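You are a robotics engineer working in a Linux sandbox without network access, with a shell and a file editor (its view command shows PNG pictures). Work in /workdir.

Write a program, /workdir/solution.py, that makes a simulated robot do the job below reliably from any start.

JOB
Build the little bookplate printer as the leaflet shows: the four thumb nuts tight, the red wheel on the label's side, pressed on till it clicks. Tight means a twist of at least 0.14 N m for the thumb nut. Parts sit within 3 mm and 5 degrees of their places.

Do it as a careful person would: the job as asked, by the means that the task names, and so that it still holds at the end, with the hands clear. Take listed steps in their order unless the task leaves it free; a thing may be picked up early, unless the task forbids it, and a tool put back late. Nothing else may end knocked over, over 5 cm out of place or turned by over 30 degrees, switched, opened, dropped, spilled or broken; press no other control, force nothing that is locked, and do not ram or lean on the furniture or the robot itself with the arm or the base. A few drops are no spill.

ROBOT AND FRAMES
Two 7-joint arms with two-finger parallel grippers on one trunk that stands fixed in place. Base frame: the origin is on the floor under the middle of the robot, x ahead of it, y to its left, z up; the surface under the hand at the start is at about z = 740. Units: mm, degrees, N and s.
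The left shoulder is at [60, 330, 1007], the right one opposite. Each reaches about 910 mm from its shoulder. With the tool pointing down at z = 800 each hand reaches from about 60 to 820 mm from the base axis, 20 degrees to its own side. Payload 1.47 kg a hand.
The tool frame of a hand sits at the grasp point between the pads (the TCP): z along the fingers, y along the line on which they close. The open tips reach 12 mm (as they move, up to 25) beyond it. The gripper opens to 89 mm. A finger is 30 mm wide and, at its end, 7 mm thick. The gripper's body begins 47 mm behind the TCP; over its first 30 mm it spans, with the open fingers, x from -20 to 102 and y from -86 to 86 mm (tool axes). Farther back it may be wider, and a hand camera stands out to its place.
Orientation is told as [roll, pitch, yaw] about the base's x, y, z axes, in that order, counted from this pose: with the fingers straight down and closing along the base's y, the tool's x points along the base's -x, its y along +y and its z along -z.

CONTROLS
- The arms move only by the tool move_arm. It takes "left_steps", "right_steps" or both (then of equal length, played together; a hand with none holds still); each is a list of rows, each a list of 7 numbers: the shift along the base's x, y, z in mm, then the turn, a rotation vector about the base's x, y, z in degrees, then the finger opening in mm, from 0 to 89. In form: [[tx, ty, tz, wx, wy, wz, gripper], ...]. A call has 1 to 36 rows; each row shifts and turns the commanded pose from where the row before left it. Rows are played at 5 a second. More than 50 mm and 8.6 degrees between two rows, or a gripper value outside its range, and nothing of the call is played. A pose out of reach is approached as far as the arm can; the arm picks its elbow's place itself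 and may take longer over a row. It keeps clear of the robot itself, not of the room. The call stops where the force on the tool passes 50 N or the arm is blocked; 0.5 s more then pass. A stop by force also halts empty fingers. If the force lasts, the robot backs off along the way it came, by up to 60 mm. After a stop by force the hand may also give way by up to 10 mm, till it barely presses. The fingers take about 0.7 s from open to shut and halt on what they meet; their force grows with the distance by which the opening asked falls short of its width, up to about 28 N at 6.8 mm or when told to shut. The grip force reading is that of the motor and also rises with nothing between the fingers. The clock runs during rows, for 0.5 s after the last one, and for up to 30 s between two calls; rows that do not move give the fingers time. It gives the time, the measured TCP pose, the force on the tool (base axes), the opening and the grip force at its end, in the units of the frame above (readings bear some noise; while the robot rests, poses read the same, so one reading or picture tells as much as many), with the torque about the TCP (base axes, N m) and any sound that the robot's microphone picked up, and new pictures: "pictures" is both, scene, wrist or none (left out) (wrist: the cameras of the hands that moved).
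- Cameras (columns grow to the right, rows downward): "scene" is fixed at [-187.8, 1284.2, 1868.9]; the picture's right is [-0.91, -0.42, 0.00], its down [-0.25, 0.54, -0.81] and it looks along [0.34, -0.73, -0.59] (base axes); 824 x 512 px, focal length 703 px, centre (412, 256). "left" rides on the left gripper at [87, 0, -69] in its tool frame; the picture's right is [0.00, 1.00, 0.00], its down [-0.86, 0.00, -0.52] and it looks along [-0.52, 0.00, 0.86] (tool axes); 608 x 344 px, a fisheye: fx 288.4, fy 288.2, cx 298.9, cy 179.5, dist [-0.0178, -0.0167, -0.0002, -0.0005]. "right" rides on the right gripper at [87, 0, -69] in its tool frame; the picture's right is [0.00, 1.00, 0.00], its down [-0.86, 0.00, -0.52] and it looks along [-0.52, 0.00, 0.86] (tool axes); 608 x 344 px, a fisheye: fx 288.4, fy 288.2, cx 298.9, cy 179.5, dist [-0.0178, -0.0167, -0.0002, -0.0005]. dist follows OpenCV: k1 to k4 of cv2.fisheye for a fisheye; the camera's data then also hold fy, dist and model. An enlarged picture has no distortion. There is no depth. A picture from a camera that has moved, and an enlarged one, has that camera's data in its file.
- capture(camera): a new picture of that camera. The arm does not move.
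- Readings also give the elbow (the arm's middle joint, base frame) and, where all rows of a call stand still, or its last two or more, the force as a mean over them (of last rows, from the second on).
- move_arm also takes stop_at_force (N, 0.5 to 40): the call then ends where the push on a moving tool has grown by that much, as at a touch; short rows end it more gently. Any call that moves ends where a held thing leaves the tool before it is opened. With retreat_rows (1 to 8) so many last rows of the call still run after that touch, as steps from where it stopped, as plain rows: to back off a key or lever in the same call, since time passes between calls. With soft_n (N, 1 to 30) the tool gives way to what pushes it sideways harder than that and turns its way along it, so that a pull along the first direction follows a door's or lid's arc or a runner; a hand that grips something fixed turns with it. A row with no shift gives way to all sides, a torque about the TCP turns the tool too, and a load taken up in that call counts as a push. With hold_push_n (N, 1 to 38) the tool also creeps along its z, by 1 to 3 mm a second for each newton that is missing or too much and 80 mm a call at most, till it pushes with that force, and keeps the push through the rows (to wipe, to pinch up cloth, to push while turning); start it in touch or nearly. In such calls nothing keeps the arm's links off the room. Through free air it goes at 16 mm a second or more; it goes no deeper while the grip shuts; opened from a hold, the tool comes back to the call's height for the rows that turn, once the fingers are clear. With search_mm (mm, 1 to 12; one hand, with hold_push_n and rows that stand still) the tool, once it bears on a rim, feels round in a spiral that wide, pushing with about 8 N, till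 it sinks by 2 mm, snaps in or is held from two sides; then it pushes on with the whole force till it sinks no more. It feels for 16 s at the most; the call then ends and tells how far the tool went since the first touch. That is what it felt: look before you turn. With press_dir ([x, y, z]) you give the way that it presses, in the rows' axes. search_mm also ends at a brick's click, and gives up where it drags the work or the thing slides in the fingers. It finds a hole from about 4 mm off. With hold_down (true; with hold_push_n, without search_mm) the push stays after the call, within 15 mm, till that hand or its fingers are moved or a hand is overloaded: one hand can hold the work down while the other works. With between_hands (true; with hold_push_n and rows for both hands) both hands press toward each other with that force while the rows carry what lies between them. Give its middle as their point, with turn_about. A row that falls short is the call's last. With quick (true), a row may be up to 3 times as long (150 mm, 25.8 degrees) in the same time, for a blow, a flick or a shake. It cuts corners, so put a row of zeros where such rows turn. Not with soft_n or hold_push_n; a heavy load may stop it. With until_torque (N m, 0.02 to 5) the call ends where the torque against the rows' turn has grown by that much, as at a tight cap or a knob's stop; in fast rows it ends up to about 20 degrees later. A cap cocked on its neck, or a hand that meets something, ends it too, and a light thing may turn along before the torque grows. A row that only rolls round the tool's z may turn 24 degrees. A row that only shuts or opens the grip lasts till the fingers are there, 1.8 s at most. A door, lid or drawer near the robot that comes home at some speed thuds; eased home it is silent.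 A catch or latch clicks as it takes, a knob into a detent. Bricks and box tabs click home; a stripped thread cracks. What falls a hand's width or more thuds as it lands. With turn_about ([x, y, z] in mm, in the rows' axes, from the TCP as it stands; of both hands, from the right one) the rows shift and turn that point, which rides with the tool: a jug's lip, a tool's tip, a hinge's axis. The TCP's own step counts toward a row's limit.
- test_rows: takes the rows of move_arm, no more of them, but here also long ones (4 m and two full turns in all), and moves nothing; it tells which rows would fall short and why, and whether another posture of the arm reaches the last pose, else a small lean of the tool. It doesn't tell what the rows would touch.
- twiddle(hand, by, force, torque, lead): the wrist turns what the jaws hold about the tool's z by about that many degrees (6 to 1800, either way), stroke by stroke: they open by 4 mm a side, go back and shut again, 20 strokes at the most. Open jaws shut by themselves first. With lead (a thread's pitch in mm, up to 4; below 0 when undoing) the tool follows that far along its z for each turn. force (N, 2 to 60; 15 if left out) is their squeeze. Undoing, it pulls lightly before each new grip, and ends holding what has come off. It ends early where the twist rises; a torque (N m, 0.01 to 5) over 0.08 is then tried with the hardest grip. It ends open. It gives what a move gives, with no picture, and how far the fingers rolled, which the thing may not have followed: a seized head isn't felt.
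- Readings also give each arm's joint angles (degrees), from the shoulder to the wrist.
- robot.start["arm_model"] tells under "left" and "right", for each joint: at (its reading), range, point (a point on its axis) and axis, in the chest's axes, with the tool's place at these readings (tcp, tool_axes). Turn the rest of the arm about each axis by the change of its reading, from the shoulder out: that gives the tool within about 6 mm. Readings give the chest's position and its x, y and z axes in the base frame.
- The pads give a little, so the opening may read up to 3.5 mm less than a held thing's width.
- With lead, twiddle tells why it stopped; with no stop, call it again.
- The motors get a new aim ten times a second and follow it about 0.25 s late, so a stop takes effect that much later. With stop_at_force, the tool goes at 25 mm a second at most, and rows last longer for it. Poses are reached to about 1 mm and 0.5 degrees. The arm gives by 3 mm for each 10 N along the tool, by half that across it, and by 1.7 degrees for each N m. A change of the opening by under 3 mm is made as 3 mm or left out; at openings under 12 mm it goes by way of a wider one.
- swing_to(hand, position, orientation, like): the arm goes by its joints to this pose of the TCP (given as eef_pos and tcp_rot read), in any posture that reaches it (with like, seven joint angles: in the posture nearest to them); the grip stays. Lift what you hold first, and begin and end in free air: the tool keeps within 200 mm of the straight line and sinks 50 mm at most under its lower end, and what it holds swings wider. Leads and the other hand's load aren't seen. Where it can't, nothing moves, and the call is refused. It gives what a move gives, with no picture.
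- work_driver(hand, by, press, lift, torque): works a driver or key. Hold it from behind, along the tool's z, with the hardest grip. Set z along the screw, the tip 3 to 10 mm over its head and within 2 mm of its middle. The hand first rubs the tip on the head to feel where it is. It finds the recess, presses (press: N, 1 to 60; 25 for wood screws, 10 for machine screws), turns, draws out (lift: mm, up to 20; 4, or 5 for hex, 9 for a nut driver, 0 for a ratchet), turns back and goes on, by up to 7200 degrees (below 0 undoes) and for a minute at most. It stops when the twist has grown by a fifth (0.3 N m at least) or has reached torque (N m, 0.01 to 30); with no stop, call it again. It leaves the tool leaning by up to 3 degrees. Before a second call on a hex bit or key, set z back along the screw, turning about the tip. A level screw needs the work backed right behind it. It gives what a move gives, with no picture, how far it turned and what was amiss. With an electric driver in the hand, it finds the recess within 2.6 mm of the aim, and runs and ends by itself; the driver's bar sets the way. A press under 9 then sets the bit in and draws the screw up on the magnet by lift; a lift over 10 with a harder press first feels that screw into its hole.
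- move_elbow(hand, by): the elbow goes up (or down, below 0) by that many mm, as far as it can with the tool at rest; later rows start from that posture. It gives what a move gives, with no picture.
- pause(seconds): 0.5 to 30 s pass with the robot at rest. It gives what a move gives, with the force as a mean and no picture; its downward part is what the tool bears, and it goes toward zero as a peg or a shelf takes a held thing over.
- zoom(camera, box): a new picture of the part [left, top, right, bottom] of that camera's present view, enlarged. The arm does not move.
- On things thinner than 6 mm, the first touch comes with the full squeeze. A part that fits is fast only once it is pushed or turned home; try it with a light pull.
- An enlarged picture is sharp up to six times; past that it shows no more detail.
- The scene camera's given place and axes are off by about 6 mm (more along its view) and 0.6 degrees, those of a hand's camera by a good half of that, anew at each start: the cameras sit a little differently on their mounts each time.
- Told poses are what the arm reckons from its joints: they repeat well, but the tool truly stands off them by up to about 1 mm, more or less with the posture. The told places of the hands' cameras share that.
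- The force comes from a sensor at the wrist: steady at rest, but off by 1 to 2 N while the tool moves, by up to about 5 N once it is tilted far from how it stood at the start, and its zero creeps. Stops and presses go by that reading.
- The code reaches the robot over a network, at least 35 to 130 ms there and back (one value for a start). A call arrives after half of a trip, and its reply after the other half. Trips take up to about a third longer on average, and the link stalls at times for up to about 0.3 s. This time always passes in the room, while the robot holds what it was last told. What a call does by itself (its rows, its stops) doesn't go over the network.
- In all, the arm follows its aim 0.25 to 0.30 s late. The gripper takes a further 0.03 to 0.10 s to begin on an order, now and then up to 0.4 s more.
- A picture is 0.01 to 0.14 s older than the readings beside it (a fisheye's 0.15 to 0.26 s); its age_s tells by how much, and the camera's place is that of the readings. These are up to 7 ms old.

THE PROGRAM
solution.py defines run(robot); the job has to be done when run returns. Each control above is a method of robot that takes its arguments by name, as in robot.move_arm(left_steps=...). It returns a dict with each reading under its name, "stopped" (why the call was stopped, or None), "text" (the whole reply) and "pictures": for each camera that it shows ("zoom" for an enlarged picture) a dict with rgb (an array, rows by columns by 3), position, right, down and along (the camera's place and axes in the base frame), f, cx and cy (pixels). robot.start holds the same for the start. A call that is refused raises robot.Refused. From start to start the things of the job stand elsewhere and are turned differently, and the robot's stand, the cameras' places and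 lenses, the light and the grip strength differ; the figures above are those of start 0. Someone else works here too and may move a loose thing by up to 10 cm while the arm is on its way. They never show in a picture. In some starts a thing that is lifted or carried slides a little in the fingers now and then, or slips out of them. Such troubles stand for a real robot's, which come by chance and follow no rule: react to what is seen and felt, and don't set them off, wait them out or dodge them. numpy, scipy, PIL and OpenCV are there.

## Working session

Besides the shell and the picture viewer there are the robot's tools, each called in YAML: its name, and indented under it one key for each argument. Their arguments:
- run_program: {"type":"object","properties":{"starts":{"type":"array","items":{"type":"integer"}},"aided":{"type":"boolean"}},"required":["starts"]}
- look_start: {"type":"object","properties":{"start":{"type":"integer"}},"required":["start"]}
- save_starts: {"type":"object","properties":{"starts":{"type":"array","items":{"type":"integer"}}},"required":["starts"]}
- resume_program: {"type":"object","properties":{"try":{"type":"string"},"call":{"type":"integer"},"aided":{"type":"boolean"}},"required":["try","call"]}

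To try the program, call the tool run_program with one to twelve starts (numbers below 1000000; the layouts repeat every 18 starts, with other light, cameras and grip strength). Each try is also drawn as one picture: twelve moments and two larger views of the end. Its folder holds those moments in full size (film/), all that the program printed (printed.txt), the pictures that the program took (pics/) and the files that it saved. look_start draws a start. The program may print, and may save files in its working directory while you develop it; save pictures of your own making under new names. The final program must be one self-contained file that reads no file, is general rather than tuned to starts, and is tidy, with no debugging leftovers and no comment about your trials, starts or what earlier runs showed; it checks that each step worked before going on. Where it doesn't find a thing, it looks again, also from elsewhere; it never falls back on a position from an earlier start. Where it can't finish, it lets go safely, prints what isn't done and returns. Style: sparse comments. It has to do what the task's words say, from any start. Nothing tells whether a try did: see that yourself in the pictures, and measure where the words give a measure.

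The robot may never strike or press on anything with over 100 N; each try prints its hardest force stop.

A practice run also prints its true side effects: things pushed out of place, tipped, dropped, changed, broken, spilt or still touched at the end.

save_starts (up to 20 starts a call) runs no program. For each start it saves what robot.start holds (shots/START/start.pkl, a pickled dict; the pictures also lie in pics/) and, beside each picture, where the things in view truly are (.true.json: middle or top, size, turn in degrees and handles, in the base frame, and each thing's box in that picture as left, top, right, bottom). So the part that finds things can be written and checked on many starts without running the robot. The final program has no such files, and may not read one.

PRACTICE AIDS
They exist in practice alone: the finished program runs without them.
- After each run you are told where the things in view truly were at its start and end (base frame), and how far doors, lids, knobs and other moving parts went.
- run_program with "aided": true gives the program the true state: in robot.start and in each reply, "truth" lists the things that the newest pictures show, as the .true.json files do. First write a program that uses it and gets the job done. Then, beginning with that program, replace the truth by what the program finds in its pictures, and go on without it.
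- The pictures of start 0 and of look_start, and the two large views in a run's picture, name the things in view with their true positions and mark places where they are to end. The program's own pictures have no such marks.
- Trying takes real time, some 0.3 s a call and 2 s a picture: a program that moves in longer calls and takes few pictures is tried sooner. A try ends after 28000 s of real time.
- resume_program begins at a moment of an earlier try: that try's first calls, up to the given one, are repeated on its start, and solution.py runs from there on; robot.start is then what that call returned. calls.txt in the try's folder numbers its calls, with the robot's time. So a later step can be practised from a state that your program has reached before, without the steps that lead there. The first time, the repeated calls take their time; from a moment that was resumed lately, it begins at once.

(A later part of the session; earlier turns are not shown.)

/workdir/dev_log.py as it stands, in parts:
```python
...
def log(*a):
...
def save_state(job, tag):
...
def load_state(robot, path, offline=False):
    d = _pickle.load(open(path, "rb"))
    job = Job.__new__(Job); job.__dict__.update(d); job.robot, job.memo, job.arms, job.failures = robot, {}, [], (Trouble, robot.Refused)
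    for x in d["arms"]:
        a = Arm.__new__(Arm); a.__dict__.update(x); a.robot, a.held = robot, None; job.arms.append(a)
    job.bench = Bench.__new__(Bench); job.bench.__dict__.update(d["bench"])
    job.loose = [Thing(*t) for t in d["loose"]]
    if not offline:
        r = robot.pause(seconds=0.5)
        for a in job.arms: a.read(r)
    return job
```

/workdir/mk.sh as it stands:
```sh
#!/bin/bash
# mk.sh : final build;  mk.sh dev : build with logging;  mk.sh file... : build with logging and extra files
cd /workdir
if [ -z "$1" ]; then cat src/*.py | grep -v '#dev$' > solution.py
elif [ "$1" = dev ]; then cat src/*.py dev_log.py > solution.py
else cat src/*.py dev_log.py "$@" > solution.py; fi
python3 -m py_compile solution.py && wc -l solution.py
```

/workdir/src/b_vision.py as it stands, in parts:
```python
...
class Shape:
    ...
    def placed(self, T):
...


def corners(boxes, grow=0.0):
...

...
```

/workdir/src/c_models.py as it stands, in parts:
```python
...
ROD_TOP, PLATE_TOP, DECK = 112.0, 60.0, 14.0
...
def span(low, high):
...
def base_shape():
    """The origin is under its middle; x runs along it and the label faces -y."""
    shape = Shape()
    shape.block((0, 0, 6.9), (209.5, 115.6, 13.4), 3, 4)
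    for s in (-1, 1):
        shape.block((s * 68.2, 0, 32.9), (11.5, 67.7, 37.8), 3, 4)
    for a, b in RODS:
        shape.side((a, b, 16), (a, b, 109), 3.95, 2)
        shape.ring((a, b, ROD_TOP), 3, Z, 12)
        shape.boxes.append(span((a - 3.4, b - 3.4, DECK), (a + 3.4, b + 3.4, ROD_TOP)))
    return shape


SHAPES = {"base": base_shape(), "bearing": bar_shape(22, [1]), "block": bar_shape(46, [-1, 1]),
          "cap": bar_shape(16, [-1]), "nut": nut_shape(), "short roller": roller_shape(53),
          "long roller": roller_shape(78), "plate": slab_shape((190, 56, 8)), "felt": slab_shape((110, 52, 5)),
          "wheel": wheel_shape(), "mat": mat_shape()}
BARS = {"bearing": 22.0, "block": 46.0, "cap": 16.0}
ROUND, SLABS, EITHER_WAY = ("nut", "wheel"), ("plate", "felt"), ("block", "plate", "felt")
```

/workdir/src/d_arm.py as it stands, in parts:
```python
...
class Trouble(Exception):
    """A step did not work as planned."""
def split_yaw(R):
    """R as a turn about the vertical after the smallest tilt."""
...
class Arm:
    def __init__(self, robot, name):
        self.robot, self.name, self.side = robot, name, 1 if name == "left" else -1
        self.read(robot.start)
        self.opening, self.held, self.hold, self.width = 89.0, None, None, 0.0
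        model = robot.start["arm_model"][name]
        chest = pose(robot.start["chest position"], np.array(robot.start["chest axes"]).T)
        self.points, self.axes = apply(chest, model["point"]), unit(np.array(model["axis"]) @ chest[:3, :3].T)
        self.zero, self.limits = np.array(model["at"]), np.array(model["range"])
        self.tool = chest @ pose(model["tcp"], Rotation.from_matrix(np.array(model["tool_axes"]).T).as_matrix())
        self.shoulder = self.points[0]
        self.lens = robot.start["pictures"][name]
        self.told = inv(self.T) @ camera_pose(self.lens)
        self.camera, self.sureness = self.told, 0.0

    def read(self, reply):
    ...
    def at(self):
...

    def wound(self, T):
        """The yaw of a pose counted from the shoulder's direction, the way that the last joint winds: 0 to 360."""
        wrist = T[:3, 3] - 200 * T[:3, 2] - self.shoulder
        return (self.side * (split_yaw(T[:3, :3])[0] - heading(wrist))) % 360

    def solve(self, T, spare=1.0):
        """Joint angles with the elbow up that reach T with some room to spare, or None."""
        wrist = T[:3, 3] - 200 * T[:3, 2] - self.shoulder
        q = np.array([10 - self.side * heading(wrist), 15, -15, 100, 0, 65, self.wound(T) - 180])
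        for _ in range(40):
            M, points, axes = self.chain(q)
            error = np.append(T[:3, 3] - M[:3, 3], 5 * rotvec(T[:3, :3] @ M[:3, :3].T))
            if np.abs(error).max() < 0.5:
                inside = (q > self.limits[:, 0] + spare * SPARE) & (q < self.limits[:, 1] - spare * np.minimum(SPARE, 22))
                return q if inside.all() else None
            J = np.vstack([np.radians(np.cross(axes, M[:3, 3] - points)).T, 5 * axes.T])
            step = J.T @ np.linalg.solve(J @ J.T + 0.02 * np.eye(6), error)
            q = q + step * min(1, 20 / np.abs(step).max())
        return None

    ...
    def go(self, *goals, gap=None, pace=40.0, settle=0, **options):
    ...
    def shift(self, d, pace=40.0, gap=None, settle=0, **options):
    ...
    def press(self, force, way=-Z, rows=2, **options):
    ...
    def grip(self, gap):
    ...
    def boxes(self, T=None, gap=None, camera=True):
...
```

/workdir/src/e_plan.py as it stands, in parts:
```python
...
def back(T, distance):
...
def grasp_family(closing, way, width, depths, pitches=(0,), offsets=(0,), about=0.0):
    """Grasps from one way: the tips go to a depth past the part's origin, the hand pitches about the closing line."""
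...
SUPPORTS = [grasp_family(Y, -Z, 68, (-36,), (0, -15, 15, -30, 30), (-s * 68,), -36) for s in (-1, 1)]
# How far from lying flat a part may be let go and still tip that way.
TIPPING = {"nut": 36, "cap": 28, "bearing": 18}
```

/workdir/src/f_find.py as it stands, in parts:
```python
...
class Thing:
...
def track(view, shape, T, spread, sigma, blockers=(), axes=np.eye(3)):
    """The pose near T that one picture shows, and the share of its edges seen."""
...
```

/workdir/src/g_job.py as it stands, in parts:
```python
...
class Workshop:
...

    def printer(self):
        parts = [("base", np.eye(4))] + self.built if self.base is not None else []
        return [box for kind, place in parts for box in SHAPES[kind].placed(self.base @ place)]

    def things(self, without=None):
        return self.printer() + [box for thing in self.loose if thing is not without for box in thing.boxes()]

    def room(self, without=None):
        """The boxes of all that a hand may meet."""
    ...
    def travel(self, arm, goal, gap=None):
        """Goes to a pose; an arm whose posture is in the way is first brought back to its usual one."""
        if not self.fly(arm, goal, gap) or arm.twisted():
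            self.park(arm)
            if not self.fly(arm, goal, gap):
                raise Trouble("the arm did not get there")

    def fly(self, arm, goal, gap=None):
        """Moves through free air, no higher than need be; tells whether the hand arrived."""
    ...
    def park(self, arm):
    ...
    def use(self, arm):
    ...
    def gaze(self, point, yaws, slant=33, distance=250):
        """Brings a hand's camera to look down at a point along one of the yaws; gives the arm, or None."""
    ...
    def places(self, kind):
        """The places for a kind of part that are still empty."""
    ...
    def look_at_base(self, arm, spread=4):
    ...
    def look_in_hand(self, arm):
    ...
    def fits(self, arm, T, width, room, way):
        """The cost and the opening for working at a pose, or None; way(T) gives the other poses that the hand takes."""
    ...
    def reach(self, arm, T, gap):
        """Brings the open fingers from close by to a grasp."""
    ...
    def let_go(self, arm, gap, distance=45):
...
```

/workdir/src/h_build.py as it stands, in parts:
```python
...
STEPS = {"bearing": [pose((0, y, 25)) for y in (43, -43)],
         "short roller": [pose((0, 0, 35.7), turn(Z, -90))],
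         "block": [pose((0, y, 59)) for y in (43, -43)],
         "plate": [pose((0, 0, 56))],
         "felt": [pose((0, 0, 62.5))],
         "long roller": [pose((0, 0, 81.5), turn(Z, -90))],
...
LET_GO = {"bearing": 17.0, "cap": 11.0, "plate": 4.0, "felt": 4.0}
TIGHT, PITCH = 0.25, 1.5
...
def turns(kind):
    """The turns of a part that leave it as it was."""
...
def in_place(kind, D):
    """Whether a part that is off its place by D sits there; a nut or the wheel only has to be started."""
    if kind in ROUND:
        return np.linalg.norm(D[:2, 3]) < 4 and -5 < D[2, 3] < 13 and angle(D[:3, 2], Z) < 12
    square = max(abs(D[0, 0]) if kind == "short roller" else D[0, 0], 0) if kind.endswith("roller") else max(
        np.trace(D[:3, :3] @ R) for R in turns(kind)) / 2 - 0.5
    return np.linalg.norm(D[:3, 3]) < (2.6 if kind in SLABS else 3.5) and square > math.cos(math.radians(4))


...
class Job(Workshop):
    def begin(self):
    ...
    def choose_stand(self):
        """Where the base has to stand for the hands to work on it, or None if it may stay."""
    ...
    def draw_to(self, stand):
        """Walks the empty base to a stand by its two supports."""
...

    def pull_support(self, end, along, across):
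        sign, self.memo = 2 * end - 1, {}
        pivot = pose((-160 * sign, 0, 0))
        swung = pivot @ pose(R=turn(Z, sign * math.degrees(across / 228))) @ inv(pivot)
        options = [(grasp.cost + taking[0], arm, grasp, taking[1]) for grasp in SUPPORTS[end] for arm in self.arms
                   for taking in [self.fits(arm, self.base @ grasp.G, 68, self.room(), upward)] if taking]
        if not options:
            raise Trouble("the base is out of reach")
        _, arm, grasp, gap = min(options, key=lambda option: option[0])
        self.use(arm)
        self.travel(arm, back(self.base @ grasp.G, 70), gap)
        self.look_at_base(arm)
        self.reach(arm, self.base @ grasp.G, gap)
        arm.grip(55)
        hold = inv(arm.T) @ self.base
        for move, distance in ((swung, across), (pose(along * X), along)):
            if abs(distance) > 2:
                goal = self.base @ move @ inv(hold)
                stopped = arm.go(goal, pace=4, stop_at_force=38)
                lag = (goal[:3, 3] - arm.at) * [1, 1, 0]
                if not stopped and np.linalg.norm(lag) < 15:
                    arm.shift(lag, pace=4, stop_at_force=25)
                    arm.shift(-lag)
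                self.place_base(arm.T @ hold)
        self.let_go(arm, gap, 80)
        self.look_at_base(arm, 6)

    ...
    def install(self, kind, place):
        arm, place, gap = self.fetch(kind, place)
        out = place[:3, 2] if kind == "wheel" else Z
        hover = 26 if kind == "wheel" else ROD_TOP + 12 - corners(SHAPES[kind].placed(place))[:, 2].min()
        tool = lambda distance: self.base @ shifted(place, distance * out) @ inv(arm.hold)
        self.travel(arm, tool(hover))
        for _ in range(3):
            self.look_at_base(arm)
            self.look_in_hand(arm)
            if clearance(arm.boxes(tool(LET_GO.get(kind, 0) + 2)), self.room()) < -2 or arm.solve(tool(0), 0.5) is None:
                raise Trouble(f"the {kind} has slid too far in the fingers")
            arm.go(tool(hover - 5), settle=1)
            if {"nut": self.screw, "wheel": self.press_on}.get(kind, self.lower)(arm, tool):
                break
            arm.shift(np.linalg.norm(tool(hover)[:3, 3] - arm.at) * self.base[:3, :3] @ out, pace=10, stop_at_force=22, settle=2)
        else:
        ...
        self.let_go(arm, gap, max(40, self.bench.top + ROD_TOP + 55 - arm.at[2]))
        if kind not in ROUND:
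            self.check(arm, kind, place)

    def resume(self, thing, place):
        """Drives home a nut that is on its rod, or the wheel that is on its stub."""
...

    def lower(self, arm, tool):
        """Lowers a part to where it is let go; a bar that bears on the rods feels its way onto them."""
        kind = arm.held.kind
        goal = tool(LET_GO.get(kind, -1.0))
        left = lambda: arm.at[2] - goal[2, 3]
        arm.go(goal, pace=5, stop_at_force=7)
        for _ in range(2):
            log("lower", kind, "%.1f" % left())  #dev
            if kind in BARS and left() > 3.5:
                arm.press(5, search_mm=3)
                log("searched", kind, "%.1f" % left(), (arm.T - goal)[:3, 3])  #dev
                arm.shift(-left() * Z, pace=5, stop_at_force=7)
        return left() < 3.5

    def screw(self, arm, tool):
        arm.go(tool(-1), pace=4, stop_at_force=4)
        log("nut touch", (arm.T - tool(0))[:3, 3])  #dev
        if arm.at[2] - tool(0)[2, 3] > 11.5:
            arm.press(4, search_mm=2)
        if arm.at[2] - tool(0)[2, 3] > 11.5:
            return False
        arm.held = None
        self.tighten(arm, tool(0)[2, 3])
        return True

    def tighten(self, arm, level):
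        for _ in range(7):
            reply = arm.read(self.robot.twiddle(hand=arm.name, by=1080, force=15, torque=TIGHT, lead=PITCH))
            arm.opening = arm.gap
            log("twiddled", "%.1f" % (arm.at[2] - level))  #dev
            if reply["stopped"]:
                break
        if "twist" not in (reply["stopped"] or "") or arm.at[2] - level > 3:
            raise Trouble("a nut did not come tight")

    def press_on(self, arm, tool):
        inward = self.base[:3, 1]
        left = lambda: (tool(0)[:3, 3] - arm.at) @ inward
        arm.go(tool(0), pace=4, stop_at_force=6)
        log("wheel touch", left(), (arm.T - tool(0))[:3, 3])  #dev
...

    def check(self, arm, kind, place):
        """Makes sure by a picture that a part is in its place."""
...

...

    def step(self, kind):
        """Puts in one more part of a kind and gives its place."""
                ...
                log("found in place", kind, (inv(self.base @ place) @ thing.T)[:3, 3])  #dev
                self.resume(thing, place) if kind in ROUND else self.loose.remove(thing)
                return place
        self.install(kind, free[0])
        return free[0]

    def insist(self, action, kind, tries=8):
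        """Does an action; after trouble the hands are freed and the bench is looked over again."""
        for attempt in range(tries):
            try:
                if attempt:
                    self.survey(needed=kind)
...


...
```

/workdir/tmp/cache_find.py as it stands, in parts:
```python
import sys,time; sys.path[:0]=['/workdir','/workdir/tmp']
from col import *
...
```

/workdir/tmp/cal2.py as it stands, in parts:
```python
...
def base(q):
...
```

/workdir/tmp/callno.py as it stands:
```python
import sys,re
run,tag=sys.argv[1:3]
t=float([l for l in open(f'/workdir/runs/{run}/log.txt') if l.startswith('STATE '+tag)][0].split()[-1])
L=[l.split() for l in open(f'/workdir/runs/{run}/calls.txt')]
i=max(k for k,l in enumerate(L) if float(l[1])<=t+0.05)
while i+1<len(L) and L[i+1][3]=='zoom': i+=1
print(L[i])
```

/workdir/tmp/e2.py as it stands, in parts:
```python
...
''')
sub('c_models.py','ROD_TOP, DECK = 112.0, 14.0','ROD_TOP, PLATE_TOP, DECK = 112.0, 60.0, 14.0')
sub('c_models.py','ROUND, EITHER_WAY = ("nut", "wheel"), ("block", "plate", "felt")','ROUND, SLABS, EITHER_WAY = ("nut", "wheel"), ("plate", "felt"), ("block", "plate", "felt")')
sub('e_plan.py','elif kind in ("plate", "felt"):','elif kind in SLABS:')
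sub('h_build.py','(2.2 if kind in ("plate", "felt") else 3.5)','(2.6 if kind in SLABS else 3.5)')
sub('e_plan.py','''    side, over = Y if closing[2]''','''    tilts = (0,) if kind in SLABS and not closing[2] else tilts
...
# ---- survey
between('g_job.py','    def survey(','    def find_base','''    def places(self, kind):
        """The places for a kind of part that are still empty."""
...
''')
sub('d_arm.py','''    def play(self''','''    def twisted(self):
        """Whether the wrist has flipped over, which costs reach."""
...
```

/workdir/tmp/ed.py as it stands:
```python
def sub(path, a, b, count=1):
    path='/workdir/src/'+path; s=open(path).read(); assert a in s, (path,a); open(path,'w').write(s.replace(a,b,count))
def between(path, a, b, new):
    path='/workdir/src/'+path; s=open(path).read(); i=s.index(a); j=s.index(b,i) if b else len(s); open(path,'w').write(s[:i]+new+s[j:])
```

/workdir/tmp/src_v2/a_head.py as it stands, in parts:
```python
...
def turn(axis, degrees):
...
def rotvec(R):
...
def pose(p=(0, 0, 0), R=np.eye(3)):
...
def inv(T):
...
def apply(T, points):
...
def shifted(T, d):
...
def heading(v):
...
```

```bash
cd /workdir && cat > tmp/e.py <<'E'
import sys; sys.path.insert(0,'/workdir/tmp')
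from ed import *
sub('c_models.py','''        shape.boxes.append(span((a - 3.4, b - 3.4, DECK), (a + 3.4, b + 3.4, ROD_TOP)))
''','''        shape.boxes.append(span((a - 3.4, b - 3.4, DECK), (a + 3.4, b + 3.4, ROD_TOP)))
        shape.boxes.append((pose((68.2 * np.sign(a), 31.8 * np.sign(b), 54)), np.array([5.7, 2.1, 2])))
''')
between('d_arm.py','    def wound(self','        q = np.array([10','''    def wrist(self, T):
        return T[:3, 3] - 200 * T[:3, 2] - self.shoulder

    def wound(self, T):
        """The yaw of a pose counted from the shoulder's direction, the way that the last joint winds: 0 to 360."""
        return (self.side * (split_yaw(T[:3, :3])[0] - heading(self.wrist(T)))) % 360

    def solve(self, T, spare=1.0):
        """Joint angles with the elbow up that reach T with some room to spare, or None."""
        wrist = self.wrist(T)
        from_trunk = math.hypot(wrist[0], max(self.side * wrist[1], 0), wrist[2])
        if from_trunk < 110 + 90 * spare or sum(np.linalg.norm(wrist - other) < 45 for other in self.missed) > 1:
            return None
''')
sub('d_arm.py','''        self.shoulder = self.points[0]
''','''        self.shoulder, self.missed = self.points[0], []
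''')
sub('g_job.py','''            if not self.fly(arm, goal, gap):
                raise Trouble''','''            if not self.fly(arm, goal, gap):
                arm.missed.append(arm.wrist(goal))
                raise Trouble''')
sub('e_plan.py','''# How far from lying flat''','''ENDS = {"plate": [grasp for s in (-1, 1) for grasp in grasp_family(Y, -Z, 56, (2.5,), (0, -15, 15), (s * 95,))],
        "felt": [grasp for s in (-1, 1) for grasp in grasp_family(Y, -Z, 52, (0.8,), (0,), (s * 59, s * 63))]}
# How far from lying flat''')
sub('g_job.py','''    def printer(self):
        parts = [("base", np.eye(4))] + self.built if self.base is not None else []
        return [box for kind, place in parts for box in SHAPES[kind].placed(self.base @ place)]

    def things(self, without=None):
        return self.printer() + [''','''    def printer(self, without=None):
        parts = [("base", np.eye(4))] + self.built if self.base is not None else []
        return [box for kind, place in parts if kind != without for box in SHAPES[kind].placed(self.base @ place)]

    def things(self, without=None):
        return self.printer(without) + [''')
between('h_build.py','    def pull_support','        hold = inv(arm.T) @ self.base','''    def take_hold(self, place, grasps, room, way):
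        """Grips something at a place on the base; gives the arm and the opening to let go with."""
        self.memo = {}
        options = [(grasp.cost + taking[0], arm, grasp, taking[1]) for grasp in grasps for arm in self.arms
                   for taking in [self.fits(arm, self.base @ place @ grasp.G, grasp.width, room, way)] if taking]
        if not options:
            raise Trouble("no hand can take hold there")
        _, arm, grasp, gap = min(options, key=lambda option: option[0])
        self.use(arm)
        self.travel(arm, back(self.base @ place @ grasp.G, 70), gap)
        self.look_at_base(arm)
        self.reach(arm, self.base @ place @ grasp.G, gap)
        arm.grip(grasp.width - 12)
        return arm, gap

    def pull_support(self, end, along, across):
        sign = 2 * end - 1
        pivot = pose((-160 * sign, 0, 0))
        swung = pivot @ pose(R=turn(Z, sign * math.degrees(across / 228))) @ inv(pivot)
        arm, gap = self.take_hold(np.eye(4), SUPPORTS[end], self.room(), upward)
''')
between('h_build.py','    def lower(self','    def screw(','''    def lower(self, arm, tool):
        """Lowers a part to where it is let go; a bar that bears on the rods feels its way onto them."""
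        kind = arm.held.kind
        goal = tool(LET_GO.get(kind, -1.0))
        left = lambda: arm.at[2] - goal[2, 3]
        arm.go(goal, pace=5, stop_at_force=7)
        for _ in range(2):
            log("lower", kind, "%.1f" % left())  #dev
            if kind in BARS and left() > 3.5:
                arm.press(5, search_mm=3)
                log("searched", kind, "%.1f" % left(), (arm.T - goal)[:3, 3])  #dev
                arm.shift(-left() * Z, pace=5, stop_at_force=7)
        return left() < 3.5

    def lay_on(self, arm, tool):
        """Brings the plate or the felt just over its place; a push on its far end would bend the wrist aside."""
        height = LET_GO[arm.held.kind]
        if arm.go(tool(height + 9), pace=5, stop_at_force=5, settle=1):
            return False
        self.look_at_base(arm)
        self.look_in_hand(arm)
        if arm.go(tool(height), pace=1.5, stop_at_force=2):
            arm.shift(1.5 * Z)
        left = arm.at[2] - tool(height)[2, 3]
        log("lay on", arm.held.kind, (arm.T - tool(height))[:3, 3])  #dev
        arm.go(tool(height + left))
        return left < 6

''')
sub('h_build.py','''{"nut": self.screw, "wheel": self.press_on}.get(kind, self.lower)(arm, tool)''','''{"nut": self.screw, "wheel": self.press_on, "plate": self.lay_on, "felt": self.lay_on}.get(kind, self.lower)(arm, tool)''')
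between('h_build.py','    def tighten(','    def press_on','''    def tighten(self, arm, level):
        """Turns a nut till it is tight; the hand is kept level with it by the count of turns."""
        left = arm.at[2] - level
        for _ in range(7):
            reply = arm.read(self.robot.twiddle(hand=arm.name, by=1080, force=15, torque=TIGHT, lead=PITCH))
            arm.opening, left = arm.gap, max(left - abs(reply["fingers rolled"]) * PITCH / 360, 0)
            log("twiddled", "%.1f %.1f" % (arm.at[2] - level, left))  #dev
            if reply["stopped"]:
                break
            arm.shift((level + left - arm.at[2]) * Z)
        if "twist" not in (reply["stopped"] or "") or left > 2.5:
            raise Trouble("a nut did not come tight")

''')
between('h_build.py','    def check(','    def step(','''    def sight(self, arm, kind, place):
        """The place on the base that a picture shows a part at; it has to be about the given one."""
        self.look_at_base(arm)
        expected, shape = self.base @ place, SHAPES[kind]
        view = arm.view(corners(shape.placed(expected), 15))
        T, share = track(view, shape, expected, (3, 3, 0, 0, 0, 1.5), (5, 5, 0.1, 0.05, 0.05, 4), self.printer(kind in SLABS and kind))
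        log("check", kind, (inv(self.base) @ T - place)[:3, 3], rotvec(T[:3, :3] @ expected[:3, :3].T), "%.2f" % share)  #dev
        if share < 0.45 or not in_place(kind, inv(expected) @ T):
            raise Trouble(f"the {kind} is not in its place")
        return inv(self.base) @ T

    def centre(self, kind, leeway):
        """Draws the plate or the felt to the middle of the base if it lies off it."""
        place = STEPS[kind][0]
        for attempt in range(5):
            yaws = [heading(self.base[:3, 0]) + a + b for b in (0, 20, -20, 45, -45) for a in (90, -90)]
            arm = self.gaze(apply(self.base, (0, 0, PLATE_TOP)), yaws, 28, 260)
            if not arm:
                raise Trouble(f"the {kind} cannot be seen")
            now = self.sight(arm, kind, place)
            if np.linalg.norm((now - place)[:2, 3]) < leeway + 0.25 * attempt and abs(heading(now[:3, 0])) < 2.5:
                return
            arm, gap = self.take_hold(now, ENDS[kind], self.room(kind), clear_of_rods)
            goal = shifted(self.base @ place @ inv(self.base @ now) @ arm.T, 0.5 * Z)
            for _ in range(2):
                arm.go(goal, pace=1, stop_at_force=10)
                log("drawn", kind, (arm.T - goal)[:3, 3], arm.gap)  #dev
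            self.let_go(arm, gap, 90)
        raise Trouble(f"the {kind} does not stay in the middle")

    def build(self):
        self.begin()
        self.insist(self.find_label, "base")
        stand = self.choose_stand()
        if stand is not None:
            self.insist(lambda: self.draw_to(stand), "base")
        for kind in STEPS:
            while self.places(kind):
                log("=====", kind)  #dev
                self.built.append((kind, self.insist(lambda: self.step(kind), kind)))
                save_state(self, kind.replace(" ", "_") + str([k for k, _ in self.built].count(kind)))  #dev
            if kind in SLABS:
                self.insist(lambda: self.centre(kind, 1.2), kind, 3)
        for kind in SLABS:
            self.insist(lambda: self.centre(kind, 2.0), kind, 3)

''')
sub('h_build.py','self.check(arm, kind, place)','self.sight(arm, kind, place)')
sub('h_build.py','''    return np.linalg.norm(D[:3, 3]) < (2.6 if kind in SLABS else 3.5) and square''','''    return np.linalg.norm(D[:3, 3] * [0.3 if kind in SLABS else 1, 1, 1]) < 3.5 and square''')
E
python3 tmp/e.py; sed -i 's/a.robot, a.held = robot, None;/a.robot, a.held = robot, None; a.__dict__.setdefault("missed", []);/' dev_log.py
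cat > tmp/x1.py <<'E'

def run(robot):
    job = load_state(robot, "/workdir/runs/022_start12/state_long_roller1.pkl")
    for kind in SLABS:
        job.centre(kind, 0.8)
    for kind in SLABS:
        job.centre(kind, 2)
E
./mk.sh tmp/x1.py
```

```text
1856 solution.py
```

resume_program:
  try: "022_start12"
  call: 300

```text
start 12: the program ran to its end; ended at 599 s after 39 calls; force stops 0; side effects: none; picture: runs/025_start12/film.png
truly, at the start (base frame, mm): printer base middle [685.0, 40.0, 805.0], turned -90.0 degrees; lower bearing middle [740.0, 283.0, 760.0], turned 108.0 degrees; lower bearing middle [725.0, 403.0, 760.0], turned 173.0 degrees; side block middle [519.0, 332.0, 772.0], turned 172.0 degrees; side block middle [571.0, 135.0, 772.0], turned 158.0 degrees; bearing cap middle [658.0, 394.0, 757.0], turned -94.0 degrees; bearing cap middle [528.0, 482.0, 754.0], turned 151.0 degrees; short roller middle [700.0, -200.0, 767.0], turned -90.0 degrees; long roller middle [687.0, -125.0, 767.0], turned -90.0 degrees; bed plate middle [545.0, -220.0, 761.0], turned -90.0 degrees; felt pad middle [538.0, 40.0, 759.0], turned -90.0 degrees; thumb nut middle [625.0, 280.0, 755.0], turned 16.0 degrees; thumb nut middle [629.0, 192.0, 755.0], turned 2.0 degrees; thumb nut middle [672.0, 242.0, 755.0], turned -124.0 degrees; thumb nut middle [540.0, 424.0, 755.0], turned 179.0 degrees; hand wheel middle [713.0, -263.0, 763.0], turned -168.0 degrees
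truly, at the end (base frame, mm): printer base middle [647.0, 54.0, 805.0], turned -90.0 degrees; lower bearing middle [603.0, 54.0, 774.0], turned 90.0 degrees; side block middle [689.0, 54.0, 808.0], turned 90.0 degrees; side block middle [603.0, 54.0, 808.0], turned -90.0 degrees; bearing cap middle [658.0, 394.0, 757.0], turned -94.0 degrees; bearing cap middle [528.0, 483.0, 754.0], turned 151.0 degrees; long roller middle [635.0, 54.0, 830.0], turned -90.0 degrees; bed plate middle [646.0, 54.0, 805.0], turned -90.0 degrees; felt pad middle [647.0, 54.0, 811.0], turned -90.0 degrees; thumb nut middle [625.0, 280.0, 755.0], turned 16.0 degrees; thumb nut middle [629.0, 192.0, 755.0], turned 2.0 degrees; thumb nut middle [672.0, 242.0, 755.0], turned -124.0 degrees; thumb nut middle [540.0, 424.0, 755.0], turned 179.0 degrees; hand wheel middle [713.0, -263.0, 763.0], turned -168.0 degrees; printer parts board middle [630.0, 40.0, 748.0], turned -90.0 degrees; printer building leaflet middle [848.0, -10.0, 883.0], turned -90.0 degrees
```

```bash
cd /workdir && cut -c1-200 runs/025_start12/log.txt
```

```text
    532.8 l [ 329.5  478.9 1060.3] yaw 89.7 [0.1 0.3] F [ 0.1 -0.3  0. ] M [0.05 0.02 0.03] gap 29.5 q [   9  -39  -27  131  -16   85 -102] 
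    532.8 r [633.8  53.9 913.4] yaw 179.5 [0.4 8.8] F [ 0.3 -0.7  0. ] M [0.11 0.05 0.03] gap 46.4 q [ 67  57 -59  65  44  73  16] 
travel right [607.66  50.92 958.22] cost 0 top 958
    539.5 r [607.3  51.3 959.7] yaw -0.1 [-0.2  3.2] F [ 0.5 -0.6  0.1] M [ 0.08  0.07 -0.01] gap 88.9 q [  46   52  -30   45   24   90 -154] 
  view 1 right [607.3  51.3 959.7] 88.9
base [646.7   53.19 748.91] [  0.05  -0.04 -90.2 ] 0.73
  view 2 right [607.3  51.3 959.7] 88.9
check plate [-1.98 -0.22  0.01] [-0.   -0.   -0.45] 0.84
travel right [ 330. -480. 1060.] cost 0 top 1060
    545.8 r [ 330.2 -480.1 1060.5] yaw 269.8 [ 0.1 -0. ] F [ 0.3 -0.8 -0.4] M [0.1  0.05 0.  ] gap 88.9 q [ 31 -48 -39 130 -28  91 -88] 
travel left [647.55 150.16 893.93] cost 0 top 1060
    550.5 l [647.4 150.4 893.4] yaw 89.7 [0.1 0.1] F [ 0.2 -0.3 -0.2] M [0.06 0.05 0.01] gap 69.5 q [ 25  32 -11  86   6  63 -77] 
  view 3 left [647.4 150.4 893.4] 69.5
base [645.8  53.7 749.1] [  0.02   0.03 -90.11] 0.86
    552.4 l [646.1 150.3 848.2] yaw 89.2 [-0.1 -0.3] F [ 0.  -0.2  0. ] M [0.04 0.01 0.02] gap 69.5 q [ 25  35 -10  89   6  57 -78] 
    554.0 l [647.1 150.9 824. ] yaw 89.7 [ 0.3 -0. ] F [-0.3 -0.3 -0.2] M [ 0.06 -0.03  0.02] gap 69.5 q [ 24  37  -9  90   7  54 -78] 
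    555.3 l [647.1 151.  824. ] yaw 89.7 [ 0.3 -0. ] F [-0.5 -0.2 -0.1] M [ 0.06 -0.05  0.03] gap 56.2 q [ 24  37  -9  90   7  54 -78] 
    556.6 l [646.9 149.1 824. ] yaw 89.8 [ 0.3 -0.1] F [ 0.   0.1 -0.1] M [0.09 0.1  0.01] gap 56.2 q [ 25  37  -9  89   7  54 -77] 
drawn plate [ 0.33  0.07 -0.49] 56.2
    557.5 l [645.8 149.  824. ] yaw 90.3 [ 0.1 -0. ] F [ 0.2  0.3 -1.6] M [0.13 0.05 0.04] gap 56.2 q [ 25  37 -10  90   7  54 -77] 
drawn plate [-0.77 -0.03 -0.49] 56.2
    558.8 l [646.  148.7 825. ] yaw 90.3 [ 0.1 -0. ] F [ 0.  -0.4 -0.3] M [0.08 0.   0.02] gap 69.5 q [ 25  37 -10  90   7  54 -77] 
    560.9 l [645.9 148.8 914.8] yaw 90.3 [ 0.1 -0. ] F [ 0.  -0.3 -0.1] M [0.06 0.   0.02] gap 69.5 q [ 26  31 -11  84   6  66 -76] 
travel left [ 330.  480. 1060.] cost 0 top 1060
    565.1 l [ 330.2  480.6 1060.9] yaw 90.2 [0.1 0.2] F [ 0.1 -0.3 -0.2] M [0.06 0.02 0.02] gap 69.5 q [   9  -39  -27  131  -17   85 -101] 
travel right [607.02  51.55 958.22] cost 0 top 1060
    570.3 r [607.1  51.1 957.4] yaw -0.0 [0.1 3. ] F [ 0.6 -0.1 -0.2] M [-0.01  0.1   0.  ] gap 88.9 q [  47   51  -30   47   24   89 -154] 
  view 4 right [607.1  51.1 957.4] 88.9
base [646.66  53.17 748.97] [  0.05  -0.07 -90.02] 0.79
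  view 5 right [607.1  51.1 957.4] 88.9
check plate [-0.08 -0.42  0.01] [-0.  -0.   0.1] 0.81
travel right [607.88  50.96 958.22] cost 0 top 958
    573.0 r [608.4  50.8 958.6] yaw -0.0 [0.1 3. ] F [ 0.7 -0.1 -0.2] M [0.   0.11 0.  ] gap 88.9 q [  47   51  -30   46   24   90 -154] 
  view 6 right [608.4  50.8 958.6] 88.9
base [646.71  52.93 748.9 ] [  0.05  -0.06 -90.07] 0.75
  view 7 right [608.4  50.8 958.6] 88.9
check felt [ 3.18 -0.34  0.01] [ 0.   -0.    0.34] 0.73
travel right [646.64  -9.25 902.98] cost 0 top 959
    578.1 r [646.3  -9.1 903.3] yaw -89.6 [-0.3  0. ] F [ 0.7 -0.3 -0.2] M [0.04 0.11 0.  ] gap 65.9 q [ 53  53 -46  61  36  79 -77] 
  view 8 right [646.3  -9.1 903.3] 65.9
base [646.12  53.71 749.11] [ -0.     0.03 -90.09] 0.87
    580.0 r [646.   -8.2 856.7] yaw 269.9 [ 0.1 -0.1] F [ 0.4 -0.3 -0.2] M [0.04 0.06 0.  ] gap 65.9 q [ 55  56 -47  66  38  73 -79] 
    581.7 r [646.   -9.  832.7] yaw -89.6 [ 0.1 -0.1] F [ 0.5 -0.2 -0.2] M [0.01 0.07 0.01] gap 65.9 q [ 55  57 -45  68  39  70 -80] 
    583.1 r [646.   -8.5 833.1] yaw -89.6 [ 0.1 -0.1] F [ 0.2 -0.1  0.1] M [0.02 0.04 0.  ] gap 51.8 q [ 55  57 -45  67  39  70 -80] 
    584.6 r [646.   -5.7 833.3] yaw -89.5 [ 0.1 -0.1] F [ 0.1 -0.4 -0.2] M [0.05 0.02 0.01] gap 51.8 q [ 55  57 -45  67  39  71 -79] 
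drawn felt [ 0.   -0.37 -0.29] 51.8
    585.7 r [645.8  -5.8 833.6] yaw -90.0 [ 0.1 -0.2] F [ 0.1 -0.4 -0.3] M [-0.02  0.08  0.04] gap 51.8 q [ 55  57 -45  67  39  71 -79] 
drawn felt [-0.2  -0.47  0.01] 51.8
    587.0 r [646.4  -5.1 834.3] yaw 269.8 [-0.  -0.1] F [ 0.3 -0.6 -0.5] M [0.08 0.05 0.  ] gap 65.9 q [ 55  57 -45  66  39  71 -78] 
    589.0 r [646.1  -4.6 923.8] yaw 269.8 [-0.  -0.1] F [ 0.2 -0.5 -0.4] M [0.06 0.03 0.  ] gap 65.9 q [ 52  52 -45  58  34  82 -75] 
travel right [607.33  51.54 958.22] cost 0 top 958
    593.1 r [607.6  51.  958.4] yaw -0.3 [-0.1  2.9] F [ 0.6 -0.3 -0.3] M [ 0.02  0.1  -0.01] gap 88.9 q [  48   51  -31   46   25   90 -154] 
  view 9 right [607.6  51.  958.4] 88.9
base [646.59  53.13 748.91] [  0.05  -0.06 -90.06] 0.81
  view 10 right [607.6  51.  958.4] 88.9
check felt [-0.37 -0.18  0.01] [-0.   -0.   -0.05] 0.75
travel right [607.81  50.95 958.22] cost 0 top 958
    595.8 r [607.7  51.  958.4] yaw 0.2 [0.3 3.2] F [ 0.4 -0.4 -0.1] M [ 0.03  0.07 -0.01] gap 88.9 q [  47   51  -31   46   25   90 -155] 
  view 11 right [607.7  51.  958.4] 88.9
base [646.75  53.26 748.93] [  0.05  -0.06 -90.05] 0.75
  view 12 right [607.7  51.  958.4] 88.9
check plate [-0.05 -0.53  0.01] [-0.   -0.    0.07] 0.80
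travel right [607.97  51.06 958.22] cost 0 top 958
    598.6 r [608.8  51.4 958.3] yaw 0.1 [-0.1  2.9] F [ 0.2 -0.4 -0.3] M [0.03 0.04 0.  ] gap 88.9 q [  47   52  -31   46   25   90 -154] 
  view 13 right [608.8  51.4 958.3] 88.9
base [646.75  53.07 748.88] [  0.04  -0.05 -90.15] 0.80
  view 14 right [608.8  51.4 958.3] 88.9
check felt [-0.35 -0.14  0.01] [-0.   -0.    0.03] 0.79
```

```bash
cd /workdir && cat > tmp/e.py <<'E'
import sys; sys.path.insert(0,'/workdir/tmp')
from ed import *
sub('h_build.py','self.printer(kind in SLABS and kind)','self.printer(kind)')
sub('h_build.py','''            if kind in SLABS:
                self.insist(lambda: self.centre(kind, 1.2), kind, 3)
''','')
sub('h_build.py','''        if kind not in ROUND:
            self.sight''','''        if kind not in ROUND + SLABS:
            self.sight''')
between('h_build.py','''                self.resume(thing, place) if kind in ROUND''','    def insist','''                self.resume(thing, place) if kind in ROUND else self.loose.remove(thing)
                break
        else:
            place = free[0]
            self.install(kind, place)
        if kind in SLABS:
            self.centre(kind, 1.2)
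        return place

''')
E
python3 tmp/e.py; python3 tmp/callno.py 022_start12 nut3
cat > tmp/x1.py <<'E'

def run(robot):
    job = load_state(robot, "/workdir/runs/022_start12/state_nut3.pkl")
    job.built.append(("nut", job.step("nut")))
    for k in (0, 2):
        P = STEPS["nut"][k]
        job.built = [b for b in job.built if b[0] != "nut" or np.abs(b[1] - P).max() > 1]
        th = Thing("nut", job.base @ P); job.loose.append(th)
        log("RETIGHTEN", k); job.resume(th, P); job.built.append(("nut", P))
    job.built.append(("wheel", job.step("wheel")))
    for kind in SLABS:
        job.centre(kind, 1.0)
    for a in job.arms: job.park(a)
E
./mk.sh tmp/x1.py
```

```text
['501', '1282.4', 's', 'move_arm']
1864 solution.py
```

resume_program:
  try: "022_start12"
  call: 501

```text
start 12: the program crashed; ended at 948 s after 15 calls; force stops 0; side effects: none; picture: runs/026_start12/film.png
truly, at the start (base frame, mm): printer base middle [685.0, 40.0, 805.0], turned -90.0 degrees; lower bearing middle [740.0, 283.0, 760.0], turned 108.0 degrees; lower bearing middle [725.0, 403.0, 760.0], turned 173.0 degrees; side block middle [519.0, 332.0, 772.0], turned 172.0 degrees; side block middle [571.0, 135.0, 772.0], turned 158.0 degrees; bearing cap middle [658.0, 394.0, 757.0], turned -94.0 degrees; bearing cap middle [528.0, 482.0, 754.0], turned 151.0 degrees; short roller middle [700.0, -200.0, 767.0], turned -90.0 degrees; long roller middle [687.0, -125.0, 767.0], turned -90.0 degrees; bed plate middle [545.0, -220.0, 761.0], turned -90.0 degrees; felt pad middle [538.0, 40.0, 759.0], turned -90.0 degrees; thumb nut middle [625.0, 280.0, 755.0], turned 16.0 degrees; thumb nut middle [629.0, 192.0, 755.0], turned 2.0 degrees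; thumb nut middle [672.0, 242.0, 755.0], turned -124.0 degrees; thumb nut middle [540.0, 424.0, 755.0], turned 179.0 degrees; hand wheel middle [713.0, -263.0, 763.0], turned -168.0 degrees
truly, at the end (base frame, mm): printer base middle [647.0, 54.0, 805.0], turned -90.0 degrees; side block middle [603.0, 54.0, 808.0], turned -90.0 degrees; bearing cap middle [690.0, 54.0, 839.0], turned 90.0 degrees; bearing cap middle [615.0, 80.0, 837.0], turned 58.0 degrees; long roller middle [637.0, 54.0, 830.0], turned -90.0 degrees; bed plate middle [647.0, 57.0, 805.0], turned -91.0 degrees; felt pad middle [647.0, 52.0, 811.0], turned -91.0 degrees; thumb nut middle [625.0, 281.0, 755.0], turned 16.0 degrees; thumb nut middle [604.0, 84.0, 857.0], turned -81.0 degrees; thumb nut middle [672.0, 243.0, 755.0], turned -124.0 degrees; thumb nut middle [540.0, 425.0, 755.0], turned 179.0 degrees; hand wheel middle [713.0, -262.0, 763.0], turned -168.0 degrees; printer parts board middle [630.0, 41.0, 748.0], turned -90.0 degrees; printer building leaflet middle [848.0, -10.0, 883.0], turned -90.0 degrees; yellow printed t-shirt middle [847.0, 394.0, 780.0], its own corners (two of the hem, then the upper outer ends) [[791.0, 362.0, 761.0], [846.0, 360.0, 746.0], [898.0, 308.0, 748.0], [820.0, 490.0, 749.0]], the middle of its top edge [891.0, 434.0, 750.0], 17% lying open; low white basket middle [848.0, 400.0, 775.0], turned -90.0 degrees
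Traceback (most recent call last):
  File "solution.py", line 1855, in run
    job.built.append(("nut", job.step("nut")))
                             ~~~~~~~~^^^^^^^
  File "solution.py", line 1774, in step
    self.install(kind, place)
    ~~~~~~~~~~~~^^^^^^^^^^^^^
  File "solution.py", line 1628, in install
    if {"nut": self.screw, "wheel": self.press_on, "plate": self.lay_on, "felt": self.lay_on}.get(kind, self.lower)(arm, tool):
       ~~~~~~~~~~~~~~~~~~~~~~~~~~~~~~~~~~~~~~~~~~~~~~~~~~~~~~~~~~~~~~~~~~~~~~~~~~~~~~~~~~~~~~~~~~~~~~~~~~~~~~~~~~~~^^^^^^^^^^^
  File "solution.py", line 1687, in screw
    self.tighten(arm, tool(0)[2, 3])
    ~~~~~~~~~~~~^^^^^^^^^^^^^^^^^^^^
  File "solution.py", line 1701, in tighten
    raise Trouble("a nut did not come tight")
<run_path>.Trouble: a nut did not come tight
```

```bash
cd /workdir && cut -c1-330 runs/026_start12/log.txt | tail -16; python3 tmp/callno.py 021_start9 nut3; python3 tmp/callno.py 022_start2 nut3; grep -c TROUBLE runs/021_start9/log.txt; tail -3 runs/026_start12/calls.txt; sed -n 498,503p runs/022_start12/calls.txt
```

```text
    853.5 l [627.1 191.4 776.8] yaw 240.0 [0.  0.3] F [ 0.1 -0.5 -0.1] M [0.07 0.01 0.01] gap 25.2 q [ 19  36  -6 100   4  44  71] 
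    855.3 l [627.3 191.7 805.9] yaw 240.0 [0.  0.3] F [-0.1 -0.7 -0.7] M [ 0.13 -0.01  0.01] gap 25.2 q [ 19  33  -6 100   4  48  71] 
travel left [601.12  85.85 896.8 ] cost 0 top 897
    858.9 l [601.7  85.6 896. ] yaw 164.9 [ 0.1 -0. ] F [-0.2 -0.3 -0.7] M [ 0.07 -0.03  0.01] gap 25.2 q [17 28  9 92 -4 61 12] 
  view 2 left [601.7  85.6 896. ] 25.2
base [646.25  54.1  748.98] [ -0.06   0.02 -90.08] 0.71
  view 3 left [601.7  85.6 896. ] 25.2
in hand nut [ 0.96  0.05 -0.52] [ 0.16 -0.67 -0.  ] 0.98
    861.1 l [600.9  84.8 892.1] yaw 164.9 [0.3 0.4] F [ 0.  -0.4 -0.5] M [0.08 0.01 0.  ] gap 25.2 q [17 28  9 93 -4 59 12] 
    862.6 l [601.8  84.8 882.1] yaw 164.9 [0.3 0.8] F [ 2.8 -2.1 -1.1] M [0.11 0.   0.01] gap 24.1 q [17 28  9 94 -5 58 12] stopped in row 5 (left hand): the force on the tool changed by as much as was asked; the commanded pose now lies on the row's line, as far along as the tool got
nut touch [0.41 0.02 7.84]
    925.2 l [603.1  84.7 884.7] yaw -15.7 [-0.9 -0.7] F [ 0.  -0.2 -0.1] M [0.04 0.   0.  ] gap 37.1 q [  -6   34   38   93  -22   61 -158] fingers rolled: 1080.0 | strokes: 7
twiddled 10.4 3.3
    926.1 l [603.3  85.  880.8] yaw -15.7 [-1.  -0.9] F [-0.3  0.   4.2] M [ 0.02  0.04 -0.01] gap 37.1 q [  -6   34   38   93  -22   60 -158] 
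    947.8 l [603.5  81.4 888.3] yaw 163.2 [1.3 0.8] F [ 0.1 -0.4 -0.3] M [0.08 0.03 0.  ] gap 0.0 q [18 28  7 93 -3 58  9] fingers rolled: 0.0 | strokes: 0 | stopped: the grip shut on nothing
twiddled 14.0 3.3
['361', '1067.9', 's', 'move_arm']
['385', '1092.3', 's', 'move_arm']
0
514 925.2 s twiddle
515 926.1 s move_arm
516 947.8 s twiddle
498 1255.3 s twiddle
499 1279.6 s twiddle
500 1280.7 s move_arm
501 1282.4 s move_arm
502 1289.5 s move_arm
503 1289.7 s zoom
```

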